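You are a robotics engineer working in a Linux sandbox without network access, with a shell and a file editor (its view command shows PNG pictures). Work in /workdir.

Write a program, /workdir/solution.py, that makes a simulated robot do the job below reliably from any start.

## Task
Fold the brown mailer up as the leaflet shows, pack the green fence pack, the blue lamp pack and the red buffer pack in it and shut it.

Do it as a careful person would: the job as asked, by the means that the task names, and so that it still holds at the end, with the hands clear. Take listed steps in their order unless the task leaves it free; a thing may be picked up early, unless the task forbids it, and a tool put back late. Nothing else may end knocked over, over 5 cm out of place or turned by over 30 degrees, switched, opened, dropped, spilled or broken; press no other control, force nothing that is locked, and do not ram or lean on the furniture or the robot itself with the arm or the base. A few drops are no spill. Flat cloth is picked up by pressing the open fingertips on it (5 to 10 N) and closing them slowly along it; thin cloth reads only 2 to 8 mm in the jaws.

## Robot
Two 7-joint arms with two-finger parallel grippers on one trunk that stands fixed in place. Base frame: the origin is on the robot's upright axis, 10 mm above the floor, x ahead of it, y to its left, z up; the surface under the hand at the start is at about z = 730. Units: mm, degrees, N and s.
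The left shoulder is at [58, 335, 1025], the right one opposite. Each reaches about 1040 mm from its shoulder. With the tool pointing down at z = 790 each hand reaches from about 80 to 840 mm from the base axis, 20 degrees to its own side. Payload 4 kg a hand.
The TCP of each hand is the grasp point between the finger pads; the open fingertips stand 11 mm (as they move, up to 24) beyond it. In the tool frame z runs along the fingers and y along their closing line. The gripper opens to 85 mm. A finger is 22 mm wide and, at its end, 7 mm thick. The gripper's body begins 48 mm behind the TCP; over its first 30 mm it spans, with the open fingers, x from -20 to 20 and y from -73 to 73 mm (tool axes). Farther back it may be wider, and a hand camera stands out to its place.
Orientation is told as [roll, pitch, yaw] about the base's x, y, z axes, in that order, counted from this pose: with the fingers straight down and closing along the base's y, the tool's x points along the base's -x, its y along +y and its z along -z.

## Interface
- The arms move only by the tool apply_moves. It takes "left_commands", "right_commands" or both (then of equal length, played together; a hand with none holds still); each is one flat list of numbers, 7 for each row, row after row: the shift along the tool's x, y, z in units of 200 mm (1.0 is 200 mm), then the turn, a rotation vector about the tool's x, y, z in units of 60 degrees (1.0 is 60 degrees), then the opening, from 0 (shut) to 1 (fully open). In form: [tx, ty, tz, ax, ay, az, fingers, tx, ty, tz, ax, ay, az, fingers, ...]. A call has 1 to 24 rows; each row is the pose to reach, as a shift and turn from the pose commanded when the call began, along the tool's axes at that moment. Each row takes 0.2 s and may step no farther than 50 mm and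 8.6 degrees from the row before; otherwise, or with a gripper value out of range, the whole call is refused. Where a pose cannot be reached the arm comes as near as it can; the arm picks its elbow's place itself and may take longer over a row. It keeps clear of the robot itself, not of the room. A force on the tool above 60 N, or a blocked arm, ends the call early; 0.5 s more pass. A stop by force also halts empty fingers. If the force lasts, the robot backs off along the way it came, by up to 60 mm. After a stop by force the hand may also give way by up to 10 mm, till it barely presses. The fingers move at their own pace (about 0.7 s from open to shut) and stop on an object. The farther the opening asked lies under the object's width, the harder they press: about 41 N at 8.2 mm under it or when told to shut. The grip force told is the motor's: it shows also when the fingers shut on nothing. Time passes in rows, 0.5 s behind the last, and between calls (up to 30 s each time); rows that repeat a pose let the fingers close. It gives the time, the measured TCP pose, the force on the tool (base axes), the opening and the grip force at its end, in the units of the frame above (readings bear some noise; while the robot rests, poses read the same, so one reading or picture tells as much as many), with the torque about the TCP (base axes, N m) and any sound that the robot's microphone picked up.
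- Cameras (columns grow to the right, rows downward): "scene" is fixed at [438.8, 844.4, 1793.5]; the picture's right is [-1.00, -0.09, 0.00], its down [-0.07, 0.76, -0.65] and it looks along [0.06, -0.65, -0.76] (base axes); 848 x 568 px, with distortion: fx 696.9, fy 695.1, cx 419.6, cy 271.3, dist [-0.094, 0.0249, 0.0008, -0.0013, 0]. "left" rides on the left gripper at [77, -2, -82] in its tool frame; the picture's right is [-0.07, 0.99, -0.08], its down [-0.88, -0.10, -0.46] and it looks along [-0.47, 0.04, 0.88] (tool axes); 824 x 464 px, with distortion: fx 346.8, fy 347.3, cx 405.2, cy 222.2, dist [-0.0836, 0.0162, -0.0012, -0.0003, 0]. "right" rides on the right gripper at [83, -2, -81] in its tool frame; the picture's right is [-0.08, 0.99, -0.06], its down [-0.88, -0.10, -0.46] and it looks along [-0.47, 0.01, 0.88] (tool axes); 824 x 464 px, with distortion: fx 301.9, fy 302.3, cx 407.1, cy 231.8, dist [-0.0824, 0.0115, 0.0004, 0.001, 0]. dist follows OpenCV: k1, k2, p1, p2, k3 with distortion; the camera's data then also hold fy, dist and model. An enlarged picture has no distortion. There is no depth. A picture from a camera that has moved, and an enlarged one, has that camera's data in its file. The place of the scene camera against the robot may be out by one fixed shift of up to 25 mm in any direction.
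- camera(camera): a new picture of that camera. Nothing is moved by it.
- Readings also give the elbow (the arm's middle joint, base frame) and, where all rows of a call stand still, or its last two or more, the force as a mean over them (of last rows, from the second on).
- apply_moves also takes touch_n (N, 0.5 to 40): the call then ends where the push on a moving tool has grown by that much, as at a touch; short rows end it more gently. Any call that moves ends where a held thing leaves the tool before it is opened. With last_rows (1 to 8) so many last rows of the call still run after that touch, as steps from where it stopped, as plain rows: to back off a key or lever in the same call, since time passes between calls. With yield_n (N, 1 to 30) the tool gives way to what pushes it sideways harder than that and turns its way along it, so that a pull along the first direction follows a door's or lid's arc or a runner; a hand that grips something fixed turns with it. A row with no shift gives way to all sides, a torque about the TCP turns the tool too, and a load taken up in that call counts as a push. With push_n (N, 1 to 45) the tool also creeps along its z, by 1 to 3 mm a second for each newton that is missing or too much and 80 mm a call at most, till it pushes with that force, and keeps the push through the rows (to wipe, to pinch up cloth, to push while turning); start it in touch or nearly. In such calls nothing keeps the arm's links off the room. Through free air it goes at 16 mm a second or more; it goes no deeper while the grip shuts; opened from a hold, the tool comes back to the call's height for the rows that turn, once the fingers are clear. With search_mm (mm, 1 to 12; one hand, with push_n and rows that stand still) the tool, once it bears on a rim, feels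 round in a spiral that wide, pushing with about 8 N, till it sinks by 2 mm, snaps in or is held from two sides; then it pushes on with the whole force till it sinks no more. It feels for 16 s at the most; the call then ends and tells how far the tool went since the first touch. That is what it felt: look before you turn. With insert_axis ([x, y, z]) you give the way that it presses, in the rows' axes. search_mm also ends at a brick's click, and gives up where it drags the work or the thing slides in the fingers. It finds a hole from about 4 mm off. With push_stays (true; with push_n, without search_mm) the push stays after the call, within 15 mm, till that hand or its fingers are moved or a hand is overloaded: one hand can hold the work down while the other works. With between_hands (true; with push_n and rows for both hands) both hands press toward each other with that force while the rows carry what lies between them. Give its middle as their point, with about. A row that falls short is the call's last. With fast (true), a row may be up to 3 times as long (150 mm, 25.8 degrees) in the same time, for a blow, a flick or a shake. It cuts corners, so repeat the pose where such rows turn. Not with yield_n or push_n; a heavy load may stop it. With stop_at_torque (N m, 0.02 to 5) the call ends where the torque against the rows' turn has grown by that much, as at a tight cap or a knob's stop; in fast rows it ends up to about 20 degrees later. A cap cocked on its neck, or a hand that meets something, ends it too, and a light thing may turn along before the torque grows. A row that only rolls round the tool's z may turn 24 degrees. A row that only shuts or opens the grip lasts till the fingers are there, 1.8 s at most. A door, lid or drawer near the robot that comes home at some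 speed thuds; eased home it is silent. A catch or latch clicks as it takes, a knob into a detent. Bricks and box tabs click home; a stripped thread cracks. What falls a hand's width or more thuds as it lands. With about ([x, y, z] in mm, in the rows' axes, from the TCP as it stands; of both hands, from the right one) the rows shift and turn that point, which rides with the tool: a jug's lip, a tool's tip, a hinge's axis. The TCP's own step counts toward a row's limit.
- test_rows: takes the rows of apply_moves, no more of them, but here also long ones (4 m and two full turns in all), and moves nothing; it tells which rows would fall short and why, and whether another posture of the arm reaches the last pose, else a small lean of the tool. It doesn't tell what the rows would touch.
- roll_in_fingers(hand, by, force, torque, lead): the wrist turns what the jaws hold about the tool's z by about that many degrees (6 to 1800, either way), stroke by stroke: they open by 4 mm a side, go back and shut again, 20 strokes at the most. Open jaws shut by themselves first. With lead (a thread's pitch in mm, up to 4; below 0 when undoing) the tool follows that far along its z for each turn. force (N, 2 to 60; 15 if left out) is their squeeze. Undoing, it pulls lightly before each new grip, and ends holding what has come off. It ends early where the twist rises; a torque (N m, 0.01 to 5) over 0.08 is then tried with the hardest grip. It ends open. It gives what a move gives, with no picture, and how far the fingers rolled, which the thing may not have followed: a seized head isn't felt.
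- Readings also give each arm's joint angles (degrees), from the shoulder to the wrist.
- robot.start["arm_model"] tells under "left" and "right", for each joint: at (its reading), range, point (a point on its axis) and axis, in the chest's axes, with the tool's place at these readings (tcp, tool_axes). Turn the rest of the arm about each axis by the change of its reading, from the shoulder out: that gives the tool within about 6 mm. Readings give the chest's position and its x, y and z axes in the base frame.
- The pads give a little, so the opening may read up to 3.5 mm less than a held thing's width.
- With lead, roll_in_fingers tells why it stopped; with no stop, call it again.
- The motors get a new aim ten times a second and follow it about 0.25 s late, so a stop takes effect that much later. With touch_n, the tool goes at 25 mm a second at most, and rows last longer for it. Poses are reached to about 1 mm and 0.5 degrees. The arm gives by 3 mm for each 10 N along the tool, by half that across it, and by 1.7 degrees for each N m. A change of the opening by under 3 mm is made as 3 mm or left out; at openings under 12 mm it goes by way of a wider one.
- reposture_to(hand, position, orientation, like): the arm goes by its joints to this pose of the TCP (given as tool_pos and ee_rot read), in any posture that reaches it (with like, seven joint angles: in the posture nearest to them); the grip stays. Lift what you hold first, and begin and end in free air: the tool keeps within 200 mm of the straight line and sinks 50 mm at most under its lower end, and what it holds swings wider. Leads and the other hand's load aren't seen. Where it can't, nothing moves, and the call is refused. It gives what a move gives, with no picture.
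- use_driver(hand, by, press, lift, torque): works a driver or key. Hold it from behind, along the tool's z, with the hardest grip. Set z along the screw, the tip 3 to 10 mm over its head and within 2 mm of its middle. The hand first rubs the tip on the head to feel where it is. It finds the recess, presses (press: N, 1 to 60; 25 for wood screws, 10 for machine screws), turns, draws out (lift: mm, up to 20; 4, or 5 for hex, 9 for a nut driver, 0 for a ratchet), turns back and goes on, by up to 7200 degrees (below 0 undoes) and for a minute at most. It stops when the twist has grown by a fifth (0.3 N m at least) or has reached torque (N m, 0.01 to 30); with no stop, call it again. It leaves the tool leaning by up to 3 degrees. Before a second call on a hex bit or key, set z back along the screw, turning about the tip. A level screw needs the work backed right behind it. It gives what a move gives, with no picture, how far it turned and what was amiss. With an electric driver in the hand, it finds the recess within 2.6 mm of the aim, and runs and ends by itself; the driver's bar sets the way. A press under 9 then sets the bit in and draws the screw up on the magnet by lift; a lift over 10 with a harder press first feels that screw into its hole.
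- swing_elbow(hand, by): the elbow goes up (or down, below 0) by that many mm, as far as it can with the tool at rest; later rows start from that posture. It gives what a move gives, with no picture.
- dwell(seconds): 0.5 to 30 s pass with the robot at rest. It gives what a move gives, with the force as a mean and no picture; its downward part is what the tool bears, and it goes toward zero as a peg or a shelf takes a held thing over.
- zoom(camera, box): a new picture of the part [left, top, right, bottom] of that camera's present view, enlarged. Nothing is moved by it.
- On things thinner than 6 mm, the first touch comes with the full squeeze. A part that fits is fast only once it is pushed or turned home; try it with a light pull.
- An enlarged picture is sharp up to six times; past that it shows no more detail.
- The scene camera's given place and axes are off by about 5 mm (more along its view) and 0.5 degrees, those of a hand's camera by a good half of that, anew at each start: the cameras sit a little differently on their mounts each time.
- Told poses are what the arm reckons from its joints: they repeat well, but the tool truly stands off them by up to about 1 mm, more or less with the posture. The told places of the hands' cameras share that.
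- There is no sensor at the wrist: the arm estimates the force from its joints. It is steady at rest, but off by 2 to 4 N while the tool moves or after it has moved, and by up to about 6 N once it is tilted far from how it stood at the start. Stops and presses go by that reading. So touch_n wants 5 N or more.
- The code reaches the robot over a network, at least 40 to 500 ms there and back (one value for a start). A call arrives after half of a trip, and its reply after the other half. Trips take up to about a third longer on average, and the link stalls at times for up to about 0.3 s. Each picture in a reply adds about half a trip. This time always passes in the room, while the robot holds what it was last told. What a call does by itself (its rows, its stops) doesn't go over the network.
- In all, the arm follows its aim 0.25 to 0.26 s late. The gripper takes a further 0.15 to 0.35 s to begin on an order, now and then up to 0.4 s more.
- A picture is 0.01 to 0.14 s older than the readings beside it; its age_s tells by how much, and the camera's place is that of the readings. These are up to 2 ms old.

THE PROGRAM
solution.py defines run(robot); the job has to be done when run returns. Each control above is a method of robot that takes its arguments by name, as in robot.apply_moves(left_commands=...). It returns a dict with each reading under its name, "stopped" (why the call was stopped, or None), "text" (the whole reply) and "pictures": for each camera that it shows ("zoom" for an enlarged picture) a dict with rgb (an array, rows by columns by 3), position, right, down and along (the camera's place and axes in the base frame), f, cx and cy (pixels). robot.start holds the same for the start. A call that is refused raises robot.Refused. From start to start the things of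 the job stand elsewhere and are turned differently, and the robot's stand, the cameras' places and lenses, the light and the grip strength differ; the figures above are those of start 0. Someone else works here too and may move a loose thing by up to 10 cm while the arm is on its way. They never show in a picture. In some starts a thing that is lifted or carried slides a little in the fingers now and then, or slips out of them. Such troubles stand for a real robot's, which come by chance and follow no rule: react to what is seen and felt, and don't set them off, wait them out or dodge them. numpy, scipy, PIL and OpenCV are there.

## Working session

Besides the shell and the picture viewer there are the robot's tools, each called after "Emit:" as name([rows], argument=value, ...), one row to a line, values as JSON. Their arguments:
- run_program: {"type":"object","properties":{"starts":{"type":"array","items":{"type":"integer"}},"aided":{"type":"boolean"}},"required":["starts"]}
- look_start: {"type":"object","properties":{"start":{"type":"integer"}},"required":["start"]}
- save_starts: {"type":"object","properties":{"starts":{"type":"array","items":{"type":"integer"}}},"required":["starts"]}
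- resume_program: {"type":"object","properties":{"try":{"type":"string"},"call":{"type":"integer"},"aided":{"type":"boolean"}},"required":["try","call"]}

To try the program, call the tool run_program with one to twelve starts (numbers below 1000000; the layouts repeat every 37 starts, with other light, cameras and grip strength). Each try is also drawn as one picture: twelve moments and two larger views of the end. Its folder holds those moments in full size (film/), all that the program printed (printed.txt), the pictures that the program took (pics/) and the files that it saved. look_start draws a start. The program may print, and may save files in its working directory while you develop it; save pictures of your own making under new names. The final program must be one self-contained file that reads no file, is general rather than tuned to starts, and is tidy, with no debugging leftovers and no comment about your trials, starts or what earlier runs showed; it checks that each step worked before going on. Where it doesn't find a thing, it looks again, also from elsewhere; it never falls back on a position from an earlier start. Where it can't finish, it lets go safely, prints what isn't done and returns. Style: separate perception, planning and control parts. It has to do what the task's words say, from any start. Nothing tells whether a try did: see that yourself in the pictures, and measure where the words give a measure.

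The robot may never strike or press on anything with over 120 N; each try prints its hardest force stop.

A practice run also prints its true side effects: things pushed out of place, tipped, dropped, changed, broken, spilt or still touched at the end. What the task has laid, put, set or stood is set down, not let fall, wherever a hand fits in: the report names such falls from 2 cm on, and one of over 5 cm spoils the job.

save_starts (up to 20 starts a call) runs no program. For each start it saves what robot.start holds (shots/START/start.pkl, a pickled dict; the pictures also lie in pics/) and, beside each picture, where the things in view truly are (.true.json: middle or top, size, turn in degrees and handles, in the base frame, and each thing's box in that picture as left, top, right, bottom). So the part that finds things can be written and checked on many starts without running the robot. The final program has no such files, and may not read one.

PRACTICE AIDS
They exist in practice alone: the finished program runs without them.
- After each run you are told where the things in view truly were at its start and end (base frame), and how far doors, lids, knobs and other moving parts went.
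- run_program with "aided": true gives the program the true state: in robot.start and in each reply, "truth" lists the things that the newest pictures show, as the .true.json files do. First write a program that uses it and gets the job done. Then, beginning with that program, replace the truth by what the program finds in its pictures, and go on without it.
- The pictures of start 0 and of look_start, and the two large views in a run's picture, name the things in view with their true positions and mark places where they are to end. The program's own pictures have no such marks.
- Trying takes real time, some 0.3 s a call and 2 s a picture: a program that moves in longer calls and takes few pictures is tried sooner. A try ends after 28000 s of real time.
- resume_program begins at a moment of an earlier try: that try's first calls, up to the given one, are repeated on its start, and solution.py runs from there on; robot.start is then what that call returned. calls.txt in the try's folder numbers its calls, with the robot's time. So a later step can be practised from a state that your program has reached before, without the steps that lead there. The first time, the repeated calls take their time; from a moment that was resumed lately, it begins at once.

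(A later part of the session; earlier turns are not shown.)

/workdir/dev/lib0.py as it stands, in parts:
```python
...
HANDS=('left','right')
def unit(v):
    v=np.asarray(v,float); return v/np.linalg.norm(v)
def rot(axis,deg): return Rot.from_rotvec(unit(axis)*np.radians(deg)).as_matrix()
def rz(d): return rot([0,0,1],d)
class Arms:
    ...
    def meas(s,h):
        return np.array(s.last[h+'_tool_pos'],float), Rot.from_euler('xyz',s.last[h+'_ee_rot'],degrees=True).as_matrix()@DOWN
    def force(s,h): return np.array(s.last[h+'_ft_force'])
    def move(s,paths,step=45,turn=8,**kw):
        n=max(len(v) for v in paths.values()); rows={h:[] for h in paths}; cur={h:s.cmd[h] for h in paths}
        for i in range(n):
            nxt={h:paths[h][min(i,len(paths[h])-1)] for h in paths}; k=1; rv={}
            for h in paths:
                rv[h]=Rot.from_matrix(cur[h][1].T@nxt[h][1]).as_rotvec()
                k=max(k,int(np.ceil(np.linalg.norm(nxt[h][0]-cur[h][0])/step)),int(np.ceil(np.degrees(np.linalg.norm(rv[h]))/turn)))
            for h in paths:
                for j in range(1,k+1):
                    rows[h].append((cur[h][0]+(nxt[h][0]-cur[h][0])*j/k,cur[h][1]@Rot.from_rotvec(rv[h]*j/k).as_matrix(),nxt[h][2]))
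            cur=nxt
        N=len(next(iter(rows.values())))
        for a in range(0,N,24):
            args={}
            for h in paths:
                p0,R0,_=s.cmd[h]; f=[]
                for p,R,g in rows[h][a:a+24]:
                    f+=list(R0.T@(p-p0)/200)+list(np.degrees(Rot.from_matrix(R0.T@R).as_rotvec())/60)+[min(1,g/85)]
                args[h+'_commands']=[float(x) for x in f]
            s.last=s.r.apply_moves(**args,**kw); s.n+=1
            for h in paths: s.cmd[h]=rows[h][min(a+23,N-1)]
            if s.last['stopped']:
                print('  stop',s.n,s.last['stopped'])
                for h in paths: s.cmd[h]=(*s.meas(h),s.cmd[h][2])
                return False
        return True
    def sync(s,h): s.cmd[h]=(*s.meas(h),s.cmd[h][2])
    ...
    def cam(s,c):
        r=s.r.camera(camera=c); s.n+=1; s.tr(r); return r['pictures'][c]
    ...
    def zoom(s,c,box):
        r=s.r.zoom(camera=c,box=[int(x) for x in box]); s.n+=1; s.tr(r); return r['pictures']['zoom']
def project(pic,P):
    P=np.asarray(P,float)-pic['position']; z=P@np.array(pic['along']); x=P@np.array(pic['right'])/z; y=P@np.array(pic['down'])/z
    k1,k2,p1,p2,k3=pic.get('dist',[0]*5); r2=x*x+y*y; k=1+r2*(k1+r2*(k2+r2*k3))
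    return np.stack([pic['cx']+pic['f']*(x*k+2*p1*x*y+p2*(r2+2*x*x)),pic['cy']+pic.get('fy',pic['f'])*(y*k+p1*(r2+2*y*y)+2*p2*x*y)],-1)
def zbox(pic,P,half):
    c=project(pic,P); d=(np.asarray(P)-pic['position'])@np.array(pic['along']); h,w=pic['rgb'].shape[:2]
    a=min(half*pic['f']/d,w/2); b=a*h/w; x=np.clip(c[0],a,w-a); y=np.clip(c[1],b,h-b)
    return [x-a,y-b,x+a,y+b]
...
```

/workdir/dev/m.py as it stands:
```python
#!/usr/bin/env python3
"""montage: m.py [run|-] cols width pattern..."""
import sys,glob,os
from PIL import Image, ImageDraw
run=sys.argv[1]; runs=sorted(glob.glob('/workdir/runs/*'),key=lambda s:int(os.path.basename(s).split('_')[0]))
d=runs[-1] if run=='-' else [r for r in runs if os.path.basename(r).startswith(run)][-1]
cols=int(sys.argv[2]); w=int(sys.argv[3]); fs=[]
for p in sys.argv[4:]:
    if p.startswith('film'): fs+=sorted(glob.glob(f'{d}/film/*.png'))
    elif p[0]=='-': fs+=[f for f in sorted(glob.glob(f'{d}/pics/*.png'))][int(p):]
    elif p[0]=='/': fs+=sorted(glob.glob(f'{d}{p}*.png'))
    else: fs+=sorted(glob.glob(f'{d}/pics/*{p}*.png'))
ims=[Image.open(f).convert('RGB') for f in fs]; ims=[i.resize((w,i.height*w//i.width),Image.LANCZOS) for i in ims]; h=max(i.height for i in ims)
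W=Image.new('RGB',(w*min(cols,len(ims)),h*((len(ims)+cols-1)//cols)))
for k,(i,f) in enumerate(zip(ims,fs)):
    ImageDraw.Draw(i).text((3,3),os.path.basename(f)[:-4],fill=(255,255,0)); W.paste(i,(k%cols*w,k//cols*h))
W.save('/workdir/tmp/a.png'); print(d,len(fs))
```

View /workdir/tmp/a.png

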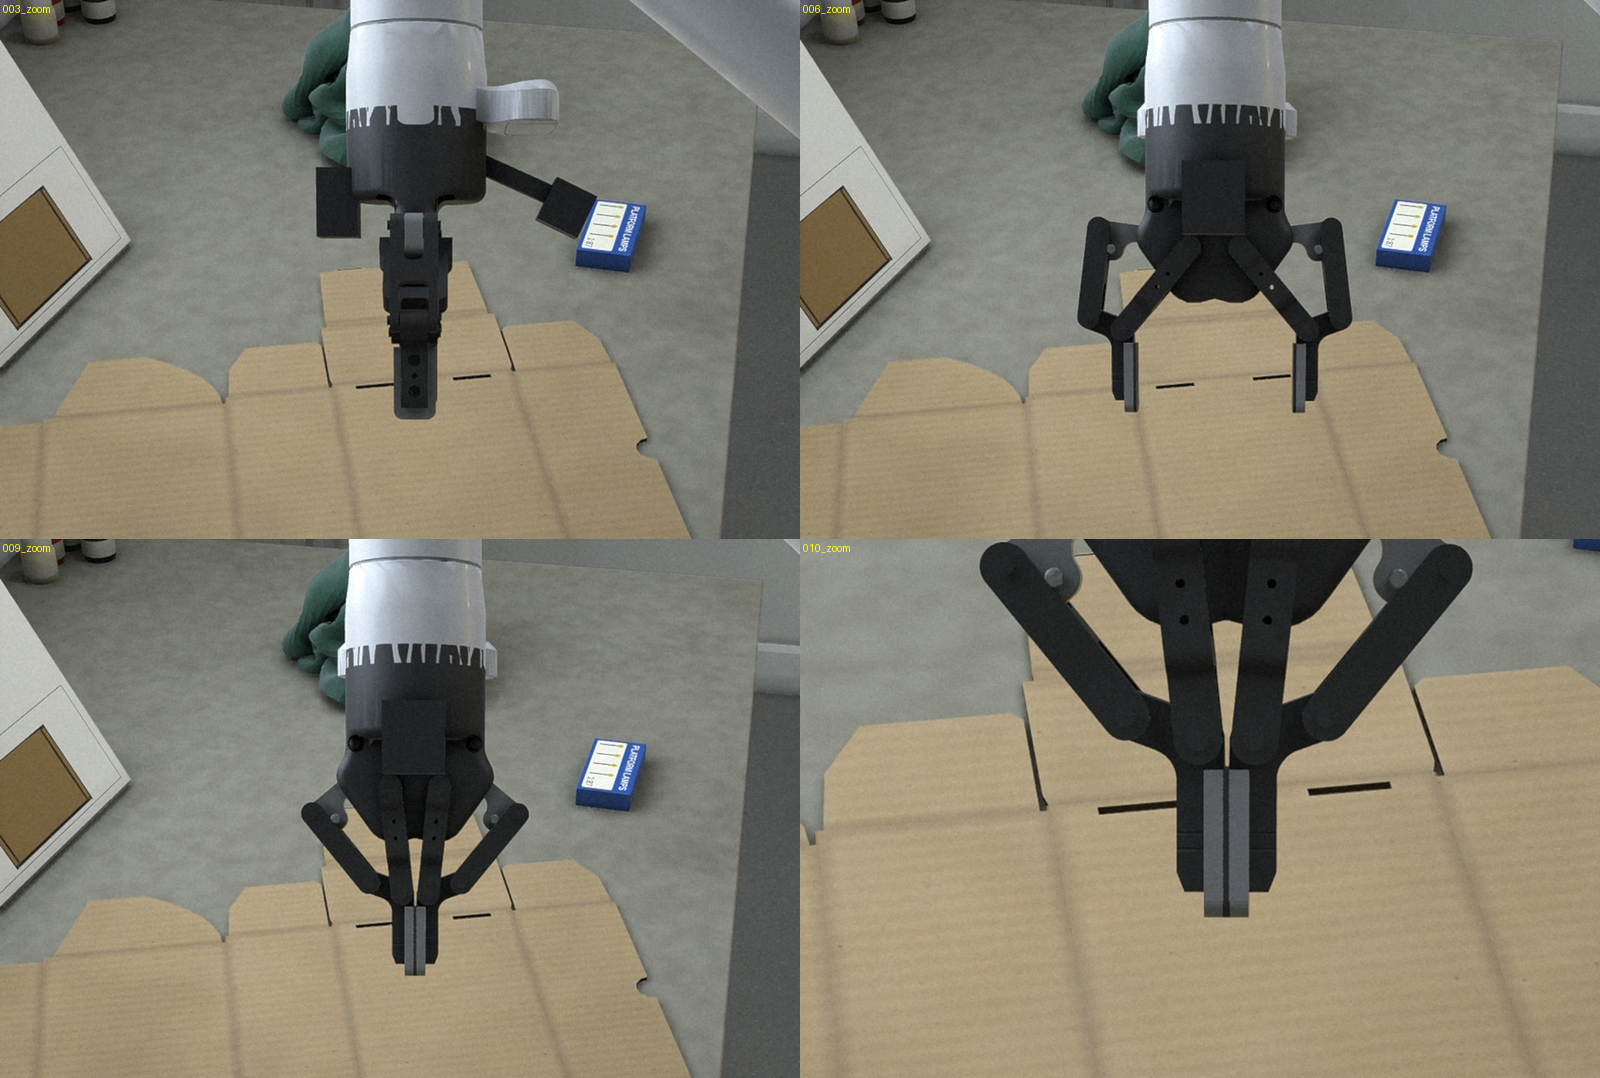

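```bash
cd /workdir && python3 -c "import mujoco; print(mujoco.__version__)"; cat > dev/u.py <<'E'
import json,cv2,numpy as np,glob,os
def rundir(run='-'):
    runs=sorted(glob.glob('/workdir/runs/*'),key=lambda s:int(os.path.basename(s).split('_')[0]))
    return runs[-1] if run=='-' else [r for r in runs if os.path.basename(r).startswith(run)][-1]
def load(f):
    f=f[:-4] if f.endswith('.png') else f
    j=json.load(open(f+'.json')); j={k:np.array(v) if isinstance(v,list) else v for k,v in j.items()}
    j['rgb']=np.ascontiguousarray(cv2.imread(f+'.png')[...,::-1]); return j
E
cat > tmp/g.py <<'E'
import sys; sys.path.insert(0,'dev')
from lib0 import *; from u import *; import pickle
d=rundir('005'); p,R=pickle.load(open(d+'/pose.pkl','rb')); out=[]
for n,RR,ax in [('003',R,0),('006',R@rz(-90),1),('009',R@rz(-90),1)]:
    pic=load(f'{d}/pics/{n}_zoom'); S=3
    a,z=np.meshgrid(np.arange(-80,100,1/S),np.arange(-180,30,1/S))
    uv=project(pic,p+a[...,None]*RR[:,ax]+z[...,None]*RR[:,2]).astype(np.float32)
    I=cv2.remap(pic['rgb'],uv[...,0],uv[...,1],cv2.INTER_CUBIC); I=(255*(I/255.)**.6).astype(np.uint8)
    for k in range(-80,100,20): cv2.line(I,((k+80)*S,0),((k+80)*S,999),(255,0,0) if k==0 else (0,160,255),1); cv2.putText(I,str(k),((k+80)*S,12),0,.4,(255,0,0))
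    for k in range(-180,30,20): cv2.line(I,(0,(k+180)*S),(999,(k+180)*S),(255,0,0) if k==0 else (0,160,255),1); cv2.putText(I,str(k),(0,(k+180)*S),0,.4,(255,0,0))
    out.append(I)
cv2.imwrite('tmp/a.png',np.hstack(out)[...,::-1])
E
python3 tmp/g.py
```

```text
3.10.0
```

View /workdir/tmp/a.png

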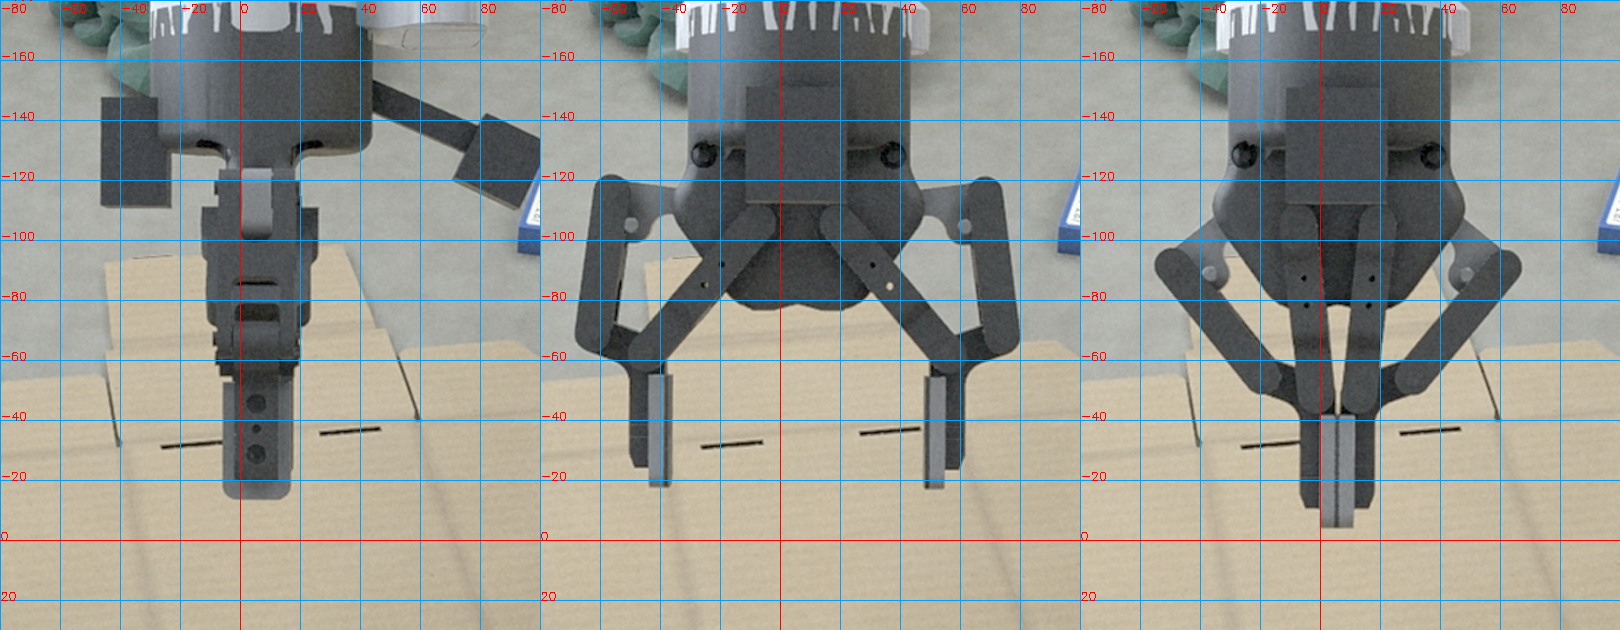

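```bash
cd /workdir && cat >> dev/lib0.py <<'E'
def tiplen(g): return 24-56.94+np.sqrt(57.15**2-(g/2*0.975-4.9)**2)
U,V,Z=np.eye(3)
def ori(x,z=-Z):
    z=unit(z); x=unit(np.asarray(x,float)-z*(np.asarray(x,float)@z)); return np.stack([x,np.cross(z,x),z],1)
def sd(a): return np.sin(np.radians(a))
def cd(a): return np.cos(np.radians(a))
class Frame:
    def __init__(s,o,yaw): s.o=np.array(o,float); s.yaw=yaw; s.R=rz(yaw)
    def w(s,p): return s.o+np.asarray(p,float)@s.R.T
    def l(s,p): return (np.asarray(p,float)-s.o)@s.R
    def pose(s,p,R,g=0,off=(0,0,0)):
        R=s.R@R; return (s.w(p)-R@(np.array(off,float)+[0,0,tiplen(g)]),R,g)
    def tip(s,A,h):
        p,R=A.meas(h); return s.l(p+R[:,2]*tiplen(A.last[h+'_width']))
SH={'front wall':'F','back wall':'B','lid':'lid','left front ear':'lfe','right front ear':'rfe','left back ear':'lbe','right back ear':'rbe','left outer wall':'lo','right outer wall':'ro','left wall top':'lt','right wall top':'rt','left inner wall':'li','right inner wall':'ri','left lid wing':'lw','right lid wing':'rw'}
def rep(A,B,tag='',hands=HANDS):
    s=f'{A.n} {tag}:'
    for h in hands: s+=f" {h[0].upper()}{B.tip(A,h)} f{np.round(A.force(h)@B.R).astype(int)}"
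    for t in A.last.get('truth',[]):
        if t['name']=='brown mailer': s+=f" box{np.round(B.l(t['centre'])).astype(int)}{t['yaw']-B.yaw:.0f}/{t['tilt']}"
        if 'now' in t and abs(t['now'])>0.6: s+=f" {SH.get(t['name'][13:],t['name'][13:])}={t['now']:.0f}"
    for k in A.last:
        if 'sound' in k or 'heard' in k: s+=f' [{A.last[k]}]'
    print(' '.join(s.split()))
def look(A,B,sc,p=(0,0,40),half=260): return A.zoom('scene',zbox(sc,B.w(p),half))
def dwell(A,t):
    A.last=A.r.dwell(seconds=t); A.n+=1
E
cat > dev/e.py <<'E'
def run(robot):
    A=Arms(robot); sc=robot.start['pictures']['scene']; B=Frame([591,-9,737.5],-62); L,W,H=225,133,79
    R=ori(-V); P=B.pose
    A.move({'left':[P([-70,30,100],R),P([-70,30,15],R)],'right':[P([70,-W/2-H-20,100],R),P([70,-W/2-H-20,12],R)]}); rep(A,B)
    A.move({'left':[P([-70,30,-5],R)]},touch_n=10); rep(A,B,'hold')
    A.move({'right':[P([70,-W/2-H-20,-5],R)]},touch_n=6); rep(A,B,'table'); print(A.last['text'][:300])
    z=B.tip(A,'right')[2]
    A.move({'right':[P([70,-W/2-H-20,z+3],R)]}); rep(A,B,'up3'); A.sync('right')
    A.move({'right':[P([70,-W/2-H-20,z+.8],R)]}); rep(A,B,'up')
    A.move({'right':[P([70,-W/2-H-3,z+.8],R)]},touch_n=5,step=1.5); rep(A,B,'edge')
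    look(A,B,sc); A.cam('scene')
    v=B.tip(A,'right')[1]
    for a in (4,8,12,16,20):
        A.move({'right':[P([70,v+H*(1-cd(a))+a/8,z+.8+H*sd(a)],R)]},step=2); rep(A,B,f'a{a}',['right'])
    look(A,B,sc); A.cam('scene')
    for a in (45,90,110,125):
        h=25 if a<50 else 45 if a<120 else 40
        A.move({'right':[P([70,-W/2-11-1.5-h*cd(a)/sd(a),h],R)]},step=8); rep(A,B,f'a{a}',['right'])
        A.move({'right':[P([70,-W/2-11-1.5-h*cd(a)/sd(a)-50,h],R)]},step=8); rep(A,B,f' rel',['right'])
    dwell(A,5); rep(A,B,'5s',[]); dwell(A,20); rep(A,B,'25s',[])
    look(A,B,sc)
E
cat dev/lib0.py dev/e.py > solution.py
```

```text
(no output)
```

Emit:
run_program(starts=[2], aided=true)

```text
start 2: the program ran to its end; ended at 62 s after 26 calls; force stops 0; side effects: parcel is still touched; picture: runs/006_start2/film.png
truly, at the start (base frame, mm): brown mailer middle [591.0, -9.0, 739.0], turned -62.0 degrees; green fence pack middle [460.0, 345.0, 747.0], turned -69.0 degrees; brown mailer inside top [595.0, -6.0, 741.0], turned -62.0 degrees; blue lamp pack middle [565.0, -351.0, 746.0], turned 95.0 degrees; red buffer pack middle [542.0, 359.0, 745.0], turned 111.0 degrees; brown mailer left inner wall middle [478.0, 200.0, 739.0], turned to 0.0 degrees (shut 90.0, open 0.0); brown mailer left wall top middle [498.0, 163.0, 739.0], turned to 0.0 degrees (shut 90.0, open 0.0); brown mailer front wall middle [498.0, -59.0, 739.0], turned to 0.0 degrees (shut 90.0, open 0.0); brown mailer left outer wall middle [518.0, 125.0, 739.0], turned to 0.0 degrees (shut 90.0, open 0.0); brown mailer right front ear middle [565.0, -181.0, 739.0], turned to -0.0 degrees (shut 90.0, open 0.0); brown mailer left back ear middle [616.0, 164.0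, 739.0], turned to 0.0 degrees (shut 90.0, open 0.0); brown mailer left front ear middle [433.0, 64.0, 739.0], turned to -0.0 degrees (shut 90.0, open 0.0); blue plug middle [575.0, 417.0, 744.0], turned 108.0 degrees; brown mailer right outer wall middle [663.0, -142.0, 739.0], turned to 0.0 degrees (shut 90.0, open 0.0); brown mailer left lid wing middle [713.0, 207.0, 739.0], turned to 0.0 degrees (shut 90.0, open 0.0); brown mailer right wall top middle [683.0, -180.0, 739.0], turned to 0.0 degrees (shut 90.0, open 0.0)
truly, at the end (base frame, mm): brown mailer middle [597.0, -5.0, 739.0], turned -61.0 degrees; green fence pack middle [460.0, 345.0, 747.0], turned -69.0 degrees; brown mailer inside top [601.0, -3.0, 741.0], turned -61.0 degrees; blue lamp pack middle [565.0, -351.0, 746.0], turned 95.0 degrees; red buffer pack middle [542.0, 359.0, 745.0], turned 111.0 degrees; brown mailer left outer wall middle [523.0, 127.0, 739.0], turned to -0.0 degrees (shut 90.0, open 0.0); brown mailer front wall middle [505.0, -57.0, 739.0], turned to 0.1 degrees (shut 90.0, open 0.0); brown mailer right front ear middle [575.0, -178.0, 739.0], turned to 0.0 degrees (shut 90.0, open 0.0); brown mailer left back ear middle [620.0, 167.0, 739.0], turned to 0.0 degrees (shut 90.0, open 0.0); brown mailer back wall middle [690.0, 47.0, 739.0], turned to -0.0 degrees (shut 90.0, open 0.0); brown mailer left wall top middle [502.0, 164.0, 739.0], turned to 0.0 degrees (shut 90.0, open 0.0); brown mailer left front ear middle [438.0, 64.0, 739.0], turned to 0.0 degrees (shut 90.0, open 0.0); brown mailer right outer wall middle [672.0, -137.0, 739.0], turned to -0.0 degrees (shut 90.0, open 0.0); brown mailer left inner wall middle [481.0, 201.0, 739.0], turned to -0.0 degrees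 (shut 90.0, open 0.0); brown mailer right wall top middle [693.0, -175.0, 739.0], turned to 0.0 degrees (shut 90.0, open 0.0); brown mailer left lid wing middle [716.0, 213.0, 739.0], turned to 0.0 degrees (shut 90.0, open 0.0)
truly, parts that move: brown mailer left inner wall turns from 90 (shut) to 0 (open) degrees: 0 at the start, 0 to 0 on the way, -0 at the end; brown mailer left wall top turns from 90 (shut) to 0 (open) degrees: 0 at the start, 0 to 0 on the way, 0 at the end; brown mailer front wall turns from 90 (shut) to 0 (open) degrees: 0 at the start, 0 to 0.1 on the way, 0.1 at the end; brown mailer left outer wall turns from 90 (shut) to 0 (open) degrees: 0 at the start, 0 to 0 on the way, -0 at the end; brown mailer right front ear turns from 90 (shut) to 0 (open) degrees: -0 at the start, -0 to -0 on the way, 0 at the end; brown mailer left back ear turns from 90 (shut) to 0 (open) degrees: 0 at the start, 0 to 0 on the way, 0 at the end; brown mailer left front ear turns from 90 (shut) to 0 (open) degrees: -0 at the start, -0 to -0 on the way, 0 at the end; brown mailer right outer wall turns from 90 (shut) to 0 (open) degrees: 0 at the start, 0 to 0 on the way, -0 at the end
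1 : L[-70.3 29.8 14.4] f[1 1 0] R[ 70.1 -165.4 12. ] f[ 1 -1 0] box[0 0 2]0/0
  stop 2 stopped in row 1 (left hand): the force on the tool changed by as much as was asked; the commanded pose now lies on the row's line, as far along as the tool got
2 hold: L[-70.5 29.8 2.5] f[0 1 2] R[ 70.4 -165.3 12.5] f[ 1 -1 0] box[0 0 2]0/0
  stop 3 stopped in row 1 (right hand): the force on the tool changed by as much as was asked; the commanded pose now lies on the row's line, as far along as the tool got
3 table: L[-70.3 30.1 2.6] f[1 1 1] R[ 70.3 -164.9 0. ] f[0 1 0] box[0 0 2]0/0
t: 5.9
left_tool_pos: [584.6, 67.1, 764.1]
left_ee_rot: [0.2, 0.0, 28.1]
left_ft_force: [1.4, -0.3, 0.8]
left_ft_torque: [-0.05, 0.14, 0.17]
left_width: 0.0
left_grip_force: 17.7
left_joint angles: [5.9, 63.1, -44.6, 73.1, 45.5, 61.8, 96.1]
left_elbow: [432.0, 299.1, 1219.0]
right_tool_pos: [478.3, 
4 up3: L[-70.2 30.2 2.6] f[1 1 1] R[ 70.3 -166.1 3.1] f[ 0 -1 0] box[0 0 2]0/0
5 up: L[-70.2 30.2 2.6] f[1 1 1] R[ 70.2 -165. 1. ] f[ 0 -1 -2] box[0 0 2]0/0
6 edge: L[-70.2 30.2 2.6] f[1 1 1] R[ 70.2 -148. 0.9] f[ 0 -1 0] box[-1 7 2]1/0
9 a4: R[ 69.7 -146.9 6. ] f[ 0 -1 -2] box[-1 7 2]1/0
10 a8: R[ 69.9 -145.3 12. ] f[ 0 -1 -1] box[-1 7 2]1/0
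11 a12: R[ 69.9 -144. 17.5] f[ 0 -1 -2] box[-1 7 2]1/0
12 a16: R[ 70.1 -142.5 22. ] f[ 1 -3 -3] box[-1 7 2]1/0
13 a20: R[ 70.4 -140.1 27.6] f[ 0 0 -3] box[-1 7 2]1/0
16 a45: R[ 69.9 -103.5 24.7] f[ 0 -1 -2] box[-1 7 2]1/0
17 rel: R[ 70.2 -153.8 25.3] f[ 1 -1 -1] box[-1 7 2]1/0
18 a90: R[ 69.6 -78.4 44.5] f[-1 -2 -1] box[-1 7 2]1/0
19 rel: R[ 70.7 -128. 45. ] f[ 1 -1 -2] box[-1 7 2]1/0
20 a110: R[ 70.3 -62.2 44. ] f[ 0 0 -3] box[-1 7 2]1/0
21 rel: R[ 69.9 -111.9 44.4] f[-1 -2 -2] box[-1 7 2]1/0
22 a125: R[ 70.3 -50.6 39.1] f[ 1 -1 0] box[-1 7 2]1/0
23 rel: R[ 70.5 -100.3 39.9] f[ 1 1 -1] box[-1 7 2]1/0
24 5s: box[-1 7 2]1/0
25 25s: box[-1 7 2]1/0
```

```bash
cd /workdir && dev/m.py - 3 560 zoom
```

```text
/workdir/runs/006_start2 3
```

View /workdir/tmp/a.png

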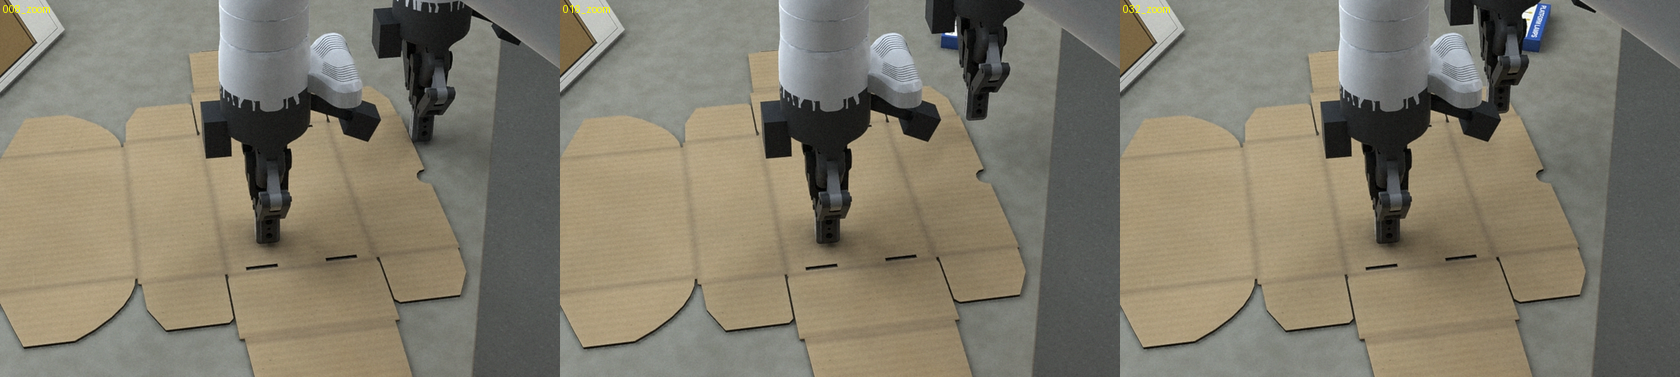

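```bash
cd /workdir && sed -i "s/print('  stop',s.n,s.last\['stopped'\])/print('  stop',s.n,s.last['stopped'][:24 if 'as was asked' in s.last['stopped'] else 200])/" dev/lib0.py && cat > dev/e.py <<'E'
def run(robot):
    A=Arms(robot); sc=robot.start['pictures']['scene']; B=Frame([591,-9,737.5],-62); L,W,H=225,133,79
    R=ori(-V); P=B.pose
    A.move({'left':[P([-40,30,100],R,85),P([-40,30,15],R,85)],'right':[P([40,-W/2-H-20,100],R),P([40,-W/2-H-20,12],R)]}); rep(A,B)
    A.move({'left':[P([-40,30,-5],R,85)]},step=3); rep(A,B,'hold')
    z=0
    A.move({'right':[P([40,-W/2-H-20,z+.8],R)]}); rep(A,B,'up')
    v=-154.5
    for d in (-1,0,1,2):
        A.move({'right':[P([40,v+d,z+.8],R)]},step=1.5); rep(A,B,f'edge{d}')
    v+=2
    for a in (2,4,8,12,16,20):
        A.move({'right':[P([40,v+H*(1-cd(a))+a/8,z+.8+H*sd(a)],R)]},step=2); rep(A,B,f'a{a}',['right'])
    look(A,B,sc); A.cam('scene')
    for a in (45,90,110,125):
        h=25 if a<50 else 45 if a<120 else 40
        A.move({'right':[P([70,-W/2-11-1.5-h*cd(a)/sd(a),h],R)]},step=8); rep(A,B,f'a{a}',['right'])
        A.move({'right':[P([70,-W/2-11-1.5-h*cd(a)/sd(a)-50,h],R)]},step=8); rep(A,B,f' rel',['right'])
    dwell(A,5); rep(A,B,'5s',[]); dwell(A,20); rep(A,B,'25s',[])
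    look(A,B,sc)
E
cat dev/lib0.py dev/e.py > solution.py
```

```text
(no output)
```

Emit:
run_program(starts=[2], aided=true)

```text
start 2: the program ran to its end; ended at 64 s after 26 calls; force stops 0; side effects: parcel is still touched; picture: runs/007_start2/film.png
truly, at the start (base frame, mm): brown mailer middle [591.0, -9.0, 739.0], turned -62.0 degrees; green fence pack middle [460.0, 345.0, 747.0], turned -69.0 degrees; brown mailer inside top [595.0, -6.0, 741.0], turned -62.0 degrees; blue lamp pack middle [565.0, -351.0, 746.0], turned 95.0 degrees; red buffer pack middle [542.0, 359.0, 745.0], turned 111.0 degrees; brown mailer left inner wall middle [478.0, 200.0, 739.0], turned to 0.0 degrees (shut 90.0, open 0.0); brown mailer left wall top middle [498.0, 163.0, 739.0], turned to 0.0 degrees (shut 90.0, open 0.0); brown mailer front wall middle [498.0, -59.0, 739.0], turned to 0.0 degrees (shut 90.0, open 0.0); brown mailer left outer wall middle [518.0, 125.0, 739.0], turned to 0.0 degrees (shut 90.0, open 0.0); brown mailer right front ear middle [565.0, -181.0, 739.0], turned to -0.0 degrees (shut 90.0, open 0.0); brown mailer left back ear middle [616.0, 164.0, 739.0], turned to 0.0 degrees (shut 90.0, open 0.0); brown mailer left front ear middle [433.0, 64.0, 739.0], turned to -0.0 degrees (shut 90.0, open 0.0); blue plug middle [575.0, 417.0, 744.0], turned 108.0 degrees; brown mailer right outer wall middle [663.0, -142.0, 739.0], turned to 0.0 degrees (shut 90.0, open 0.0); brown mailer left lid wing middle [713.0, 207.0, 739.0], turned to 0.0 degrees (shut 90.0, open 0.0); brown mailer right wall top middle [683.0, -180.0, 739.0], turned to 0.0 degrees (shut 90.0, open 0.0)
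truly, at the end (base frame, mm): brown mailer middle [592.0, -9.0, 739.0], turned -61.0 degrees; green fence pack middle [460.0, 345.0, 747.0], turned -69.0 degrees; brown mailer inside top [596.0, -6.0, 741.0], turned -61.0 degrees; blue lamp pack middle [565.0, -351.0, 746.0], turned 95.0 degrees; red buffer pack middle [542.0, 359.0, 745.0], turned 111.0 degrees; brown mailer back wall middle [685.0, 43.0, 739.0], turned to 0.0 degrees (shut 90.0, open 0.0); brown mailer front wall middle [500.0, -60.0, 739.0], turned to 0.1 degrees (shut 90.0, open 0.0); brown mailer right front ear middle [568.0, -181.0, 739.0], turned to 0.0 degrees (shut 90.0, open 0.0); brown mailer left outer wall middle [519.0, 124.0, 739.0], turned to 0.0 degrees (shut 90.0, open 0.0); brown mailer left back ear middle [617.0, 164.0, 739.0], turned to 0.0 degrees (shut 90.0, open 0.0); brown mailer right outer wall middle [666.0, -142.0, 739.0], turned to -0.0 degrees (shut 90.0, open 0.0); brown mailer left wall top middle [498.0, 162.0, 739.0], turned to -0.0 degrees (shut 90.0, open 0.0); brown mailer left front ear middle [434.0, 62.0, 739.0], turned to 0.0 degrees (shut 90.0, open 0.0); brown mailer right wall top middle [687.0, -179.0, 739.0], turned to 0.0 degrees (shut 90.0, open 0.0); brown mailer lid middle [777.0, 93.0, 739.0], turned to -0.0 degrees (shut 90.0, open 0.0); brown mailer right back ear middle [751.0, -80.0, 739.0], turned to 0.0 degrees (shut 90.0, open 0.0)
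truly, parts that move: brown mailer left inner wall turns from 90 (shut) to 0 (open) degrees: 0 at the start, 0 to 0 on the way, -0 at the end; brown mailer left wall top turns from 90 (shut) to 0 (open) degrees: 0 at the start, 0 to 0 on the way, -0 at the end; brown mailer front wall turns from 90 (shut) to 0 (open) degrees: 0 at the start, 0 to 0.1 on the way, 0.1 at the end; brown mailer left outer wall turns from 90 (shut) to 0 (open) degrees: 0 at the start, 0 to 0 on the way, 0 at the end; brown mailer right front ear turns from 90 (shut) to 0 (open) degrees: -0 at the start, -0 to -0 on the way, 0 at the end; brown mailer left back ear turns from 90 (shut) to 0 (open) degrees: 0 at the start, 0 to 0 on the way, 0 at the end; brown mailer left front ear turns from 90 (shut) to 0 (open) degrees: -0 at the start, -0 to -0 on the way, 0 at the end; brown mailer right outer wall turns from 90 (shut) to 0 (open) degrees: 0 at the start, 0 to 0 on the way, -0 at the end
1 : L[-40.3 30.1 14.7] f[1 1 1] R[ 40.3 -164.4 13. ] f[ 0 -1 -1] box[0 0 2]0/0
2 hold: L[-39.8 30.6 2.3] f[-4 -1 12] R[ 40.1 -164.7 13. ] f[ 0 -1 -1] box[0 0 2]0/0
3 up: L[-39.7 30.6 2.3] f[-4 -1 12] R[ 39.7 -165.4 1.6] f[ 1 -1 -1] box[0 0 2]0/0
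4 edge-1: L[-39.7 30.6 2.3] f[-3 -1 12] R[ 40.3 -155.7 1.8] f[ 1 -2 -1] box[0 0 2]0/0
5 edge0: L[-39.1 31.1 2.3] f[-1 0 11] R[ 40.7 -154.9 1.9] f[ 1 -3 -1] box[0 1 2]1/0
6 edge1: L[-39.1 31.3 2.3] f[-1 1 10] R[ 41. -154.5 1.5] f[ 1 -3 0] box[0 1 2]1/0
7 edge2: L[-39.1 31.4 2.3] f[-1 1 10] R[ 40.7 -154.3 1.3] f[ 1 -4 0] box[0 1 2]1/0
8 a2: R[ 40.6 -152.5 3.5] f[ 0 0 -1] box[0 1 2]1/0
9 a4: R[ 40.5 -152.4 6.5] f[ 0 0 -1] box[0 1 2]1/0
10 a8: R[ 40. -151.4 11.7] f[ 0 -1 -2] box[0 1 2]1/0
11 a12: R[ 40.1 -149.5 17.1] f[-1 -1 -1] box[0 1 2]1/0
12 a16: R[ 40.6 -146.9 23. ] f[-2 0 -2] box[0 1 2]1/0
13 a20: R[ 40.5 -145.3 28.3] f[ 0 0 -3] box[0 1 2]1/0
16 a45: R[ 70.4 -104.3 24.8] f[ 1 -1 1] box[0 1 2]1/0
17 rel: R[ 70.4 -154. 25.6] f[-1 -1 -1] box[0 1 2]1/0
18 a90: R[ 69.8 -79.7 45.1] f[ 0 -2 -2] box[0 1 2]1/0
19 rel: R[ 70.6 -129.7 45.6] f[0 0 0] box[0 1 2]1/0
20 a110: R[ 70.1 -62.9 45.1] f[ 0 -2 -3] box[0 1 2]1/0
21 rel: R[ 70.6 -113.1 45.2] f[ 0 0 -1] box[0 1 2]1/0
22 a125: R[ 70.4 -51.8 39.7] f[2 0 0] box[0 1 2]1/0
23 rel: R[ 70.4 -101. 40.8] f[ 1 0 -2] box[0 1 2]1/0
24 5s: box[0 1 2]1/0
25 25s: box[0 1 2]1/0
```

```bash
cd /workdir && cat > dev/e.py <<'E'
def ang(A,n): return {t['name']:t for t in A.last['truth']}.get('brown mailer '+n,{}).get('now')
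def run(robot):
    A=Arms(robot); sc=robot.start['pictures']['scene']; B=Frame([591,-9,737.5],-62); L,W,H=225,133,77
    R=ori(-V); P=B.pose
    A.move({'left':[P([0,30,100],R,85),P([0,30,15],R,85)],'right':[P([40,-W/2-H-20,100],R),P([40,-W/2-H-20,12],R)]}); rep(A,B)
    A.move({'left':[P([0,30,-12],R,85)]},step=3); rep(A,B,'hold')
    ve=-W/2-H
    for name,R,g,off in [('side',ori(-V),0,(-11,0,0)),('side t15',rot(U,15)@ori(-V),0,(-11,0,0)),('side t40',rot(U,40)@ori(-V),0,(-11,0,0)),
          ('back',ori(U),0,(0,-7,0)),('back -15',rot(U,-12)@ori(U),0,(0,-7,0)),('back 15',rot(U,8)@ori(U),0,(0,-7,0)),]:
        if 'side t' in name: R=rot(U,-float(name[-2:])/2)@ori(-V)
        for push in (3,6):
            u=35; lo=0
            cs=np.array([[x,y,0] for x in (-11,11) for y in (-7,7)])-off; lo=-(cs@R.T)[:,2].min()
            A.move({'right':[P([u,ve-25,30],R,g,off),P([u,ve-10,lo+5],R,g,off)]})
            A.move({'right':[P([u,ve-10,lo-1],R,g,off),P([u,ve+push,lo-1],R,g,off)]},step=2); rep(A,B,f'{name} p{push}',['right'])
            s=''
            for a in (2,4,6,10,16):
                A.move({'right':[P([u,ve+push+H*(1-cd(a)),lo-1+H*sd(a)],R,g,off)]},step=1); s+=f" {ang(A,'front wall')}{np.round(A.force('right')@B.R).astype(int)[1:]}"
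            print('     ',s)
            A.move({'right':[P([u,ve-25,30],R,g,off)]}); print('     rel',ang(A,'front wall'))
            if ang(A,'front wall')>1:
                R0=ori(R[:,0]); A.move({'right':[P([u,ve-25,50],R0),P([u,ve+10,50],R0),P([u,ve+10,10],R0),P([u,ve+10,1],R0),P([u,ve+10,1],R0),P([u,ve+10,40],R0)]},step=15); print('     flat',ang(A,'front wall'))
E
cat dev/lib0.py dev/e.py > solution.py
```

```text
(no output)
```

Emit:
run_program(starts=[2], aided=true)

```text
start 2: the program ran to its end; ended at 163 s after 98 calls; force stops 0; side effects: parcel is still touched; picture: runs/008_start2/film.png
truly, at the start (base frame, mm): brown mailer middle [591.0, -9.0, 739.0], turned -62.0 degrees; green fence pack middle [460.0, 345.0, 747.0], turned -69.0 degrees; brown mailer inside top [595.0, -6.0, 741.0], turned -62.0 degrees; blue lamp pack middle [565.0, -351.0, 746.0], turned 95.0 degrees; red buffer pack middle [542.0, 359.0, 745.0], turned 111.0 degrees; brown mailer left inner wall middle [478.0, 200.0, 739.0], turned to 0.0 degrees (shut 90.0, open 0.0); brown mailer left wall top middle [498.0, 163.0, 739.0], turned to 0.0 degrees (shut 90.0, open 0.0); brown mailer front wall middle [498.0, -59.0, 739.0], turned to 0.0 degrees (shut 90.0, open 0.0); brown mailer left outer wall middle [518.0, 125.0, 739.0], turned to 0.0 degrees (shut 90.0, open 0.0); brown mailer right front ear middle [565.0, -181.0, 739.0], turned to -0.0 degrees (shut 90.0, open 0.0); brown mailer left back ear middle [616.0, 164.0, 739.0], turned to 0.0 degrees (shut 90.0, open 0.0); brown mailer left front ear middle [433.0, 64.0, 739.0], turned to -0.0 degrees (shut 90.0, open 0.0); blue plug middle [575.0, 417.0, 744.0], turned 108.0 degrees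; brown mailer right outer wall middle [663.0, -142.0, 739.0], turned to 0.0 degrees (shut 90.0, open 0.0); brown mailer left lid wing middle [713.0, 207.0, 739.0], turned to 0.0 degrees (shut 90.0, open 0.0); brown mailer right wall top middle [683.0, -180.0, 739.0], turned to 0.0 degrees (shut 90.0, open 0.0)
truly, at the end (base frame, mm): brown mailer middle [594.0, -9.0, 739.0], turned -61.0 degrees; green fence pack middle [460.0, 345.0, 747.0], turned -69.0 degrees; brown mailer inside top [598.0, -6.0, 741.0], turned -61.0 degrees; blue lamp pack middle [565.0, -351.0, 746.0], turned 95.0 degrees; red buffer pack middle [542.0, 359.0, 745.0], turned 111.0 degrees; brown mailer back wall middle [687.0, 43.0, 739.0], turned to 0.0 degrees (shut 90.0, open 0.0); brown mailer front wall middle [502.0, -60.0, 739.0], turned to 0.0 degrees (shut 90.0, open 0.0); brown mailer right outer wall middle [668.0, -141.0, 739.0], turned to 0.0 degrees (shut 90.0, open 0.0); brown mailer right back ear middle [753.0, -80.0, 739.0], turned to 0.0 degrees (shut 90.0, open 0.0); brown mailer left outer wall middle [521.0, 124.0, 739.0], turned to 0.0 degrees (shut 90.0, open 0.0); brown mailer left back ear middle [618.0, 164.0, 739.0], turned to 0.0 degrees (shut 90.0, open 0.0); brown mailer lid middle [778.0, 93.0, 739.0], turned to -0.0 degrees (shut 90.0, open 0.0); brown mailer right front ear middle [570.0, -181.0, 739.0], turned to -0.0 degrees (shut 90.0, open 0.0); brown mailer left front ear middle [435.0, 62.0, 739.0], turned to -0.0 degrees (shut 90.0, open 0.0); brown mailer right wall top middle [689.0, -179.0, 739.0], turned to -0.0 degrees (shut 90.0, open 0.0); brown mailer left wall top middle [500.0, 162.0, 739.0], turned to 0.0 degrees (shut 90.0, open 0.0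)
truly, parts that move: brown mailer left inner wall turns from 90 (shut) to 0 (open) degrees: 0 at the start, 0 to 0 on the way, 0 at the end; brown mailer left wall top turns from 90 (shut) to 0 (open) degrees: 0 at the start, 0 to 0 on the way, 0 at the end; brown mailer front wall turns from 90 (shut) to 0 (open) degrees: 0 at the start, 0 to 8.1 on the way, 0 at the end; brown mailer left outer wall turns from 90 (shut) to 0 (open) degrees: 0 at the start, 0 to 0 on the way, 0 at the end; brown mailer right front ear turns from 90 (shut) to 0 (open) degrees: -0 at the start, -0 to -0 on the way, -0 at the end; brown mailer left back ear turns from 90 (shut) to 0 (open) degrees: 0 at the start, 0 to 0 on the way, 0 at the end; brown mailer left front ear turns from 90 (shut) to 0 (open) degrees: -0 at the start, -0 to -0 on the way, -0 at the end; brown mailer right outer wall turns from 90 (shut) to 0 (open) degrees: 0 at the start, 0 to 0 on the way, 0 at the end
1 : L[-0.3 30.4 15.1] f[1 1 0] R[ 40. -163.8 11.9] f[ 0 -1 -1] box[0 0 2]0/0
2 hold: L[ 0.4 30.6 2.1] f[-7 -3 20] R[ 39.9 -164.2 12.3] f[ 0 -1 -1] box[0 0 2]0/0
4 side p3: R[ 35.2 -155.8 0.2] f[ 1 -8 4] box[0 0 2]0/0
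       0.3[-7 -1] 1.9[-6 -3] 3.5[-6 -2] 7.8[-6 -3] -0.0[ 0 -3]
     rel -0.0
12 side p6: R[ 35.1 -154.8 -0.1] f[ 2 -12 5] box[0 1 2]1/0
       0.0[-8 -2] 1.5[-8 -3] 3.3[-7 -4] 7.1[-7 -4] -0.0[0 0]
     rel -0.0
20 side t15 p3: R[ 35.3 -153.3 1.4] f[ 1 -4 2] box[1 3 2]1/0
       0.8[-3 -2] 2.8[-3 -4] 4.3[-4 -4] 0.7[ 0 -1] 0.7[ 0 -2]
     rel 0.7
28 side t15 p6: R[ 35.3 -153.2 1.2] f[ 2 -10 4] box[1 3 2]1/0
       0.9[-8 -1] 2.3[-8 -1] 4.0[-7  0] 8.1[-7 -4] 0.0[-1 -2]
     rel 0.0
36 side t40 p3: R[ 34.7 -165.7 5.2] f[ 0 0 -1] box[1 3 2]1/0
       0.0[ 0 -1] 0.0[0 0] 0.0[ 0 -1] 0.0[ 0 -2] 0.0[-1 -2]
     rel 0.0
44 side t40 p6: R[ 34.9 -165.3 5.4] f[ 1 -1 -1] box[1 3 2]1/0
       0.0[ 0 -2] 0.0[-1 -4] 0.0[ 0 -3] 0.0[-1 -2] 0.0[ 0 -2]
     rel 0.0
52 back p3: R[ 39.1 -193.8 28.4] f[-1 -1 -1] box[1 3 2]1/0
       0.0[ 0 -1] 0.0[-2 -2] 0.0[-2 -2] 0.0[-2 -2] 0.0[ 0 -1]
     rel 0.0
60 back p6: R[ 41.3 -193.5 28.4] f[-1 -2 -1] box[1 3 2]1/0
       0.0[-1 -2] 0.0[-1 -2] 0.0[-2 -2] 0.0[-1 -2] 0.0[ 0 -3]
     rel 0.0
68 back -15 p3: R[ 25.3 -215.8 53.3] f[-3 0 -1] box[1 3 2]1/0
       0.0[0 0] 0.0[-2 -1] 0.0[-1  0] 0.0[ 0 -1] 0.0[-1 -1]
     rel 0.0
76 back -15 p6: R[ 25.3 -214.9 53.4] f[ 0 0 -2] box[1 3 2]1/0
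       0.0[ 0 -1] 0.0[ 1 -2] 0.0[ 1 -2] 0.0[-1 -3] 0.0[-1 -2]
     rel 0.0
84 back 15 p3: R[ 23.8 -218.2 52.5] f[ 0 -2 -1] box[1 3 2]1/0
       0.0[-1 -2] 0.0[-1 -3] 0.0[-1 -2] 0.0[ 0 -1] 0.0[-1 -2]
     rel 0.0
92 back 15 p6: R[ 25.3 -216.3 53.2] f[-2 -1 -1] box[1 3 2]1/0
       0.0[-1 -2] 0.0[-2 -2] 0.0[-2 -2] 0.0[-2 -1] 0.0[-1 -1]
     rel 0.0
```

```bash
cd /workdir && cat >> dev/lib0.py <<'E'
def ang(A,n): return {t['name']:t for t in A.last['truth']}.get('brown mailer '+n,{}).get('now')
E
cat > dev/e.py <<'E'
def run(robot):
    A=Arms(robot); sc=robot.start['pictures']['scene']; B=Frame([591,-9,737.5],-62); L,W,H=225,133,78.5
    R=ori(-V); P=B.pose
    A.move({'left':[P([0,45,100],R,85),P([0,45,15],R,85)],'right':[P([40,-W/2-H-20,100],R),P([40,-W/2-H-20,12],R)]})
    A.move({'left':[P([0,45,-16],R,85)]},step=3); rep(A,B,'hold')
    ve=-W/2-H
    for name,R,g,off in [('side',ori(-V),0,(-11,0,0)),('back',ori(-U),0,(0,7,0)),('inner',ori(-U),40,(0,-20,0)),('back-8',rot(U,-8)@ori(-U),0,(0,7,0)),]:
        off=np.array(off,float)
        if name!='side': off*=np.sign(R[1,1])
        for push,da in ((4,3),(5,6)):
            u=30
            A.move({'right':[P([u,ve-25,30],R,g,off),P([u,ve-10,5],R,g,off)]})
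            if g: R=rot(U,6)@ori(-U)
            path=[P([u,ve-6,-.5],R,g,off),P([u,ve-3,-.5],R,g,off),P([u,ve,-.5],R,g,off),P([u,ve+push,-.5],R,g,off)]
            path+=[P([u,-W/2-(H-push)*cd(a),(H-push)*sd(a)],R,g,off) for a in np.arange(da,49,da)]
            A.move({'right':path}); rep(A,B,f'{name} p{push}',['right'])
            A.move({'right':[P([u,ve-25,80],R,g,off)]}); print('     rel',ang(A,'front wall'))
            if ang(A,'front wall')>1:
                R0=ori(R[:,0]*[1,1,0]); A.move({'right':[P([u,ve-25,90],R0),P([u,ve+25,90],R0),P([u,ve+20,10],R0),P([u,ve+10,1],R0),P([u,ve+10,1],R0),P([u,ve+10,40],R0)]},step=15); print('     flat',ang(A,'front wall'))
                if ang(A,'front wall')>1: break
        else: continue
        break
    R=ori(-V)
    A.move({'left':[P([0,45,30],R,85),P([-60,45,30],R,85),P([-60,45,10],R,85)]})
    A.move({'left':[P([-60,45,-16],R,85)]},step=4)
    A.move({'right':[P([70,ve-25,60],R),P([70,ve-25,3],R),P([70,ve+10,3],R)]})
    for a in (45,70,90,110,125):
        h=25 if a<50 else 45 if a<120 else 40
        A.move({'right':[P([70,-W/2-11-1.5-h*cd(a)/sd(a),h],R)]},step=8); rep(A,B,f'a{a}',['right'])
        A.move({'right':[P([70,-W/2-11-1.5-h*cd(a)/sd(a)-70,h],R)]},step=8); rep(A,B,f' rel',['right'])
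    dwell(A,5); rep(A,B,'5s',[]); dwell(A,20); rep(A,B,'25s',[])
    look(A,B,sc)
E
cat dev/lib0.py dev/e.py > solution.py
```

```text
(no output)
```

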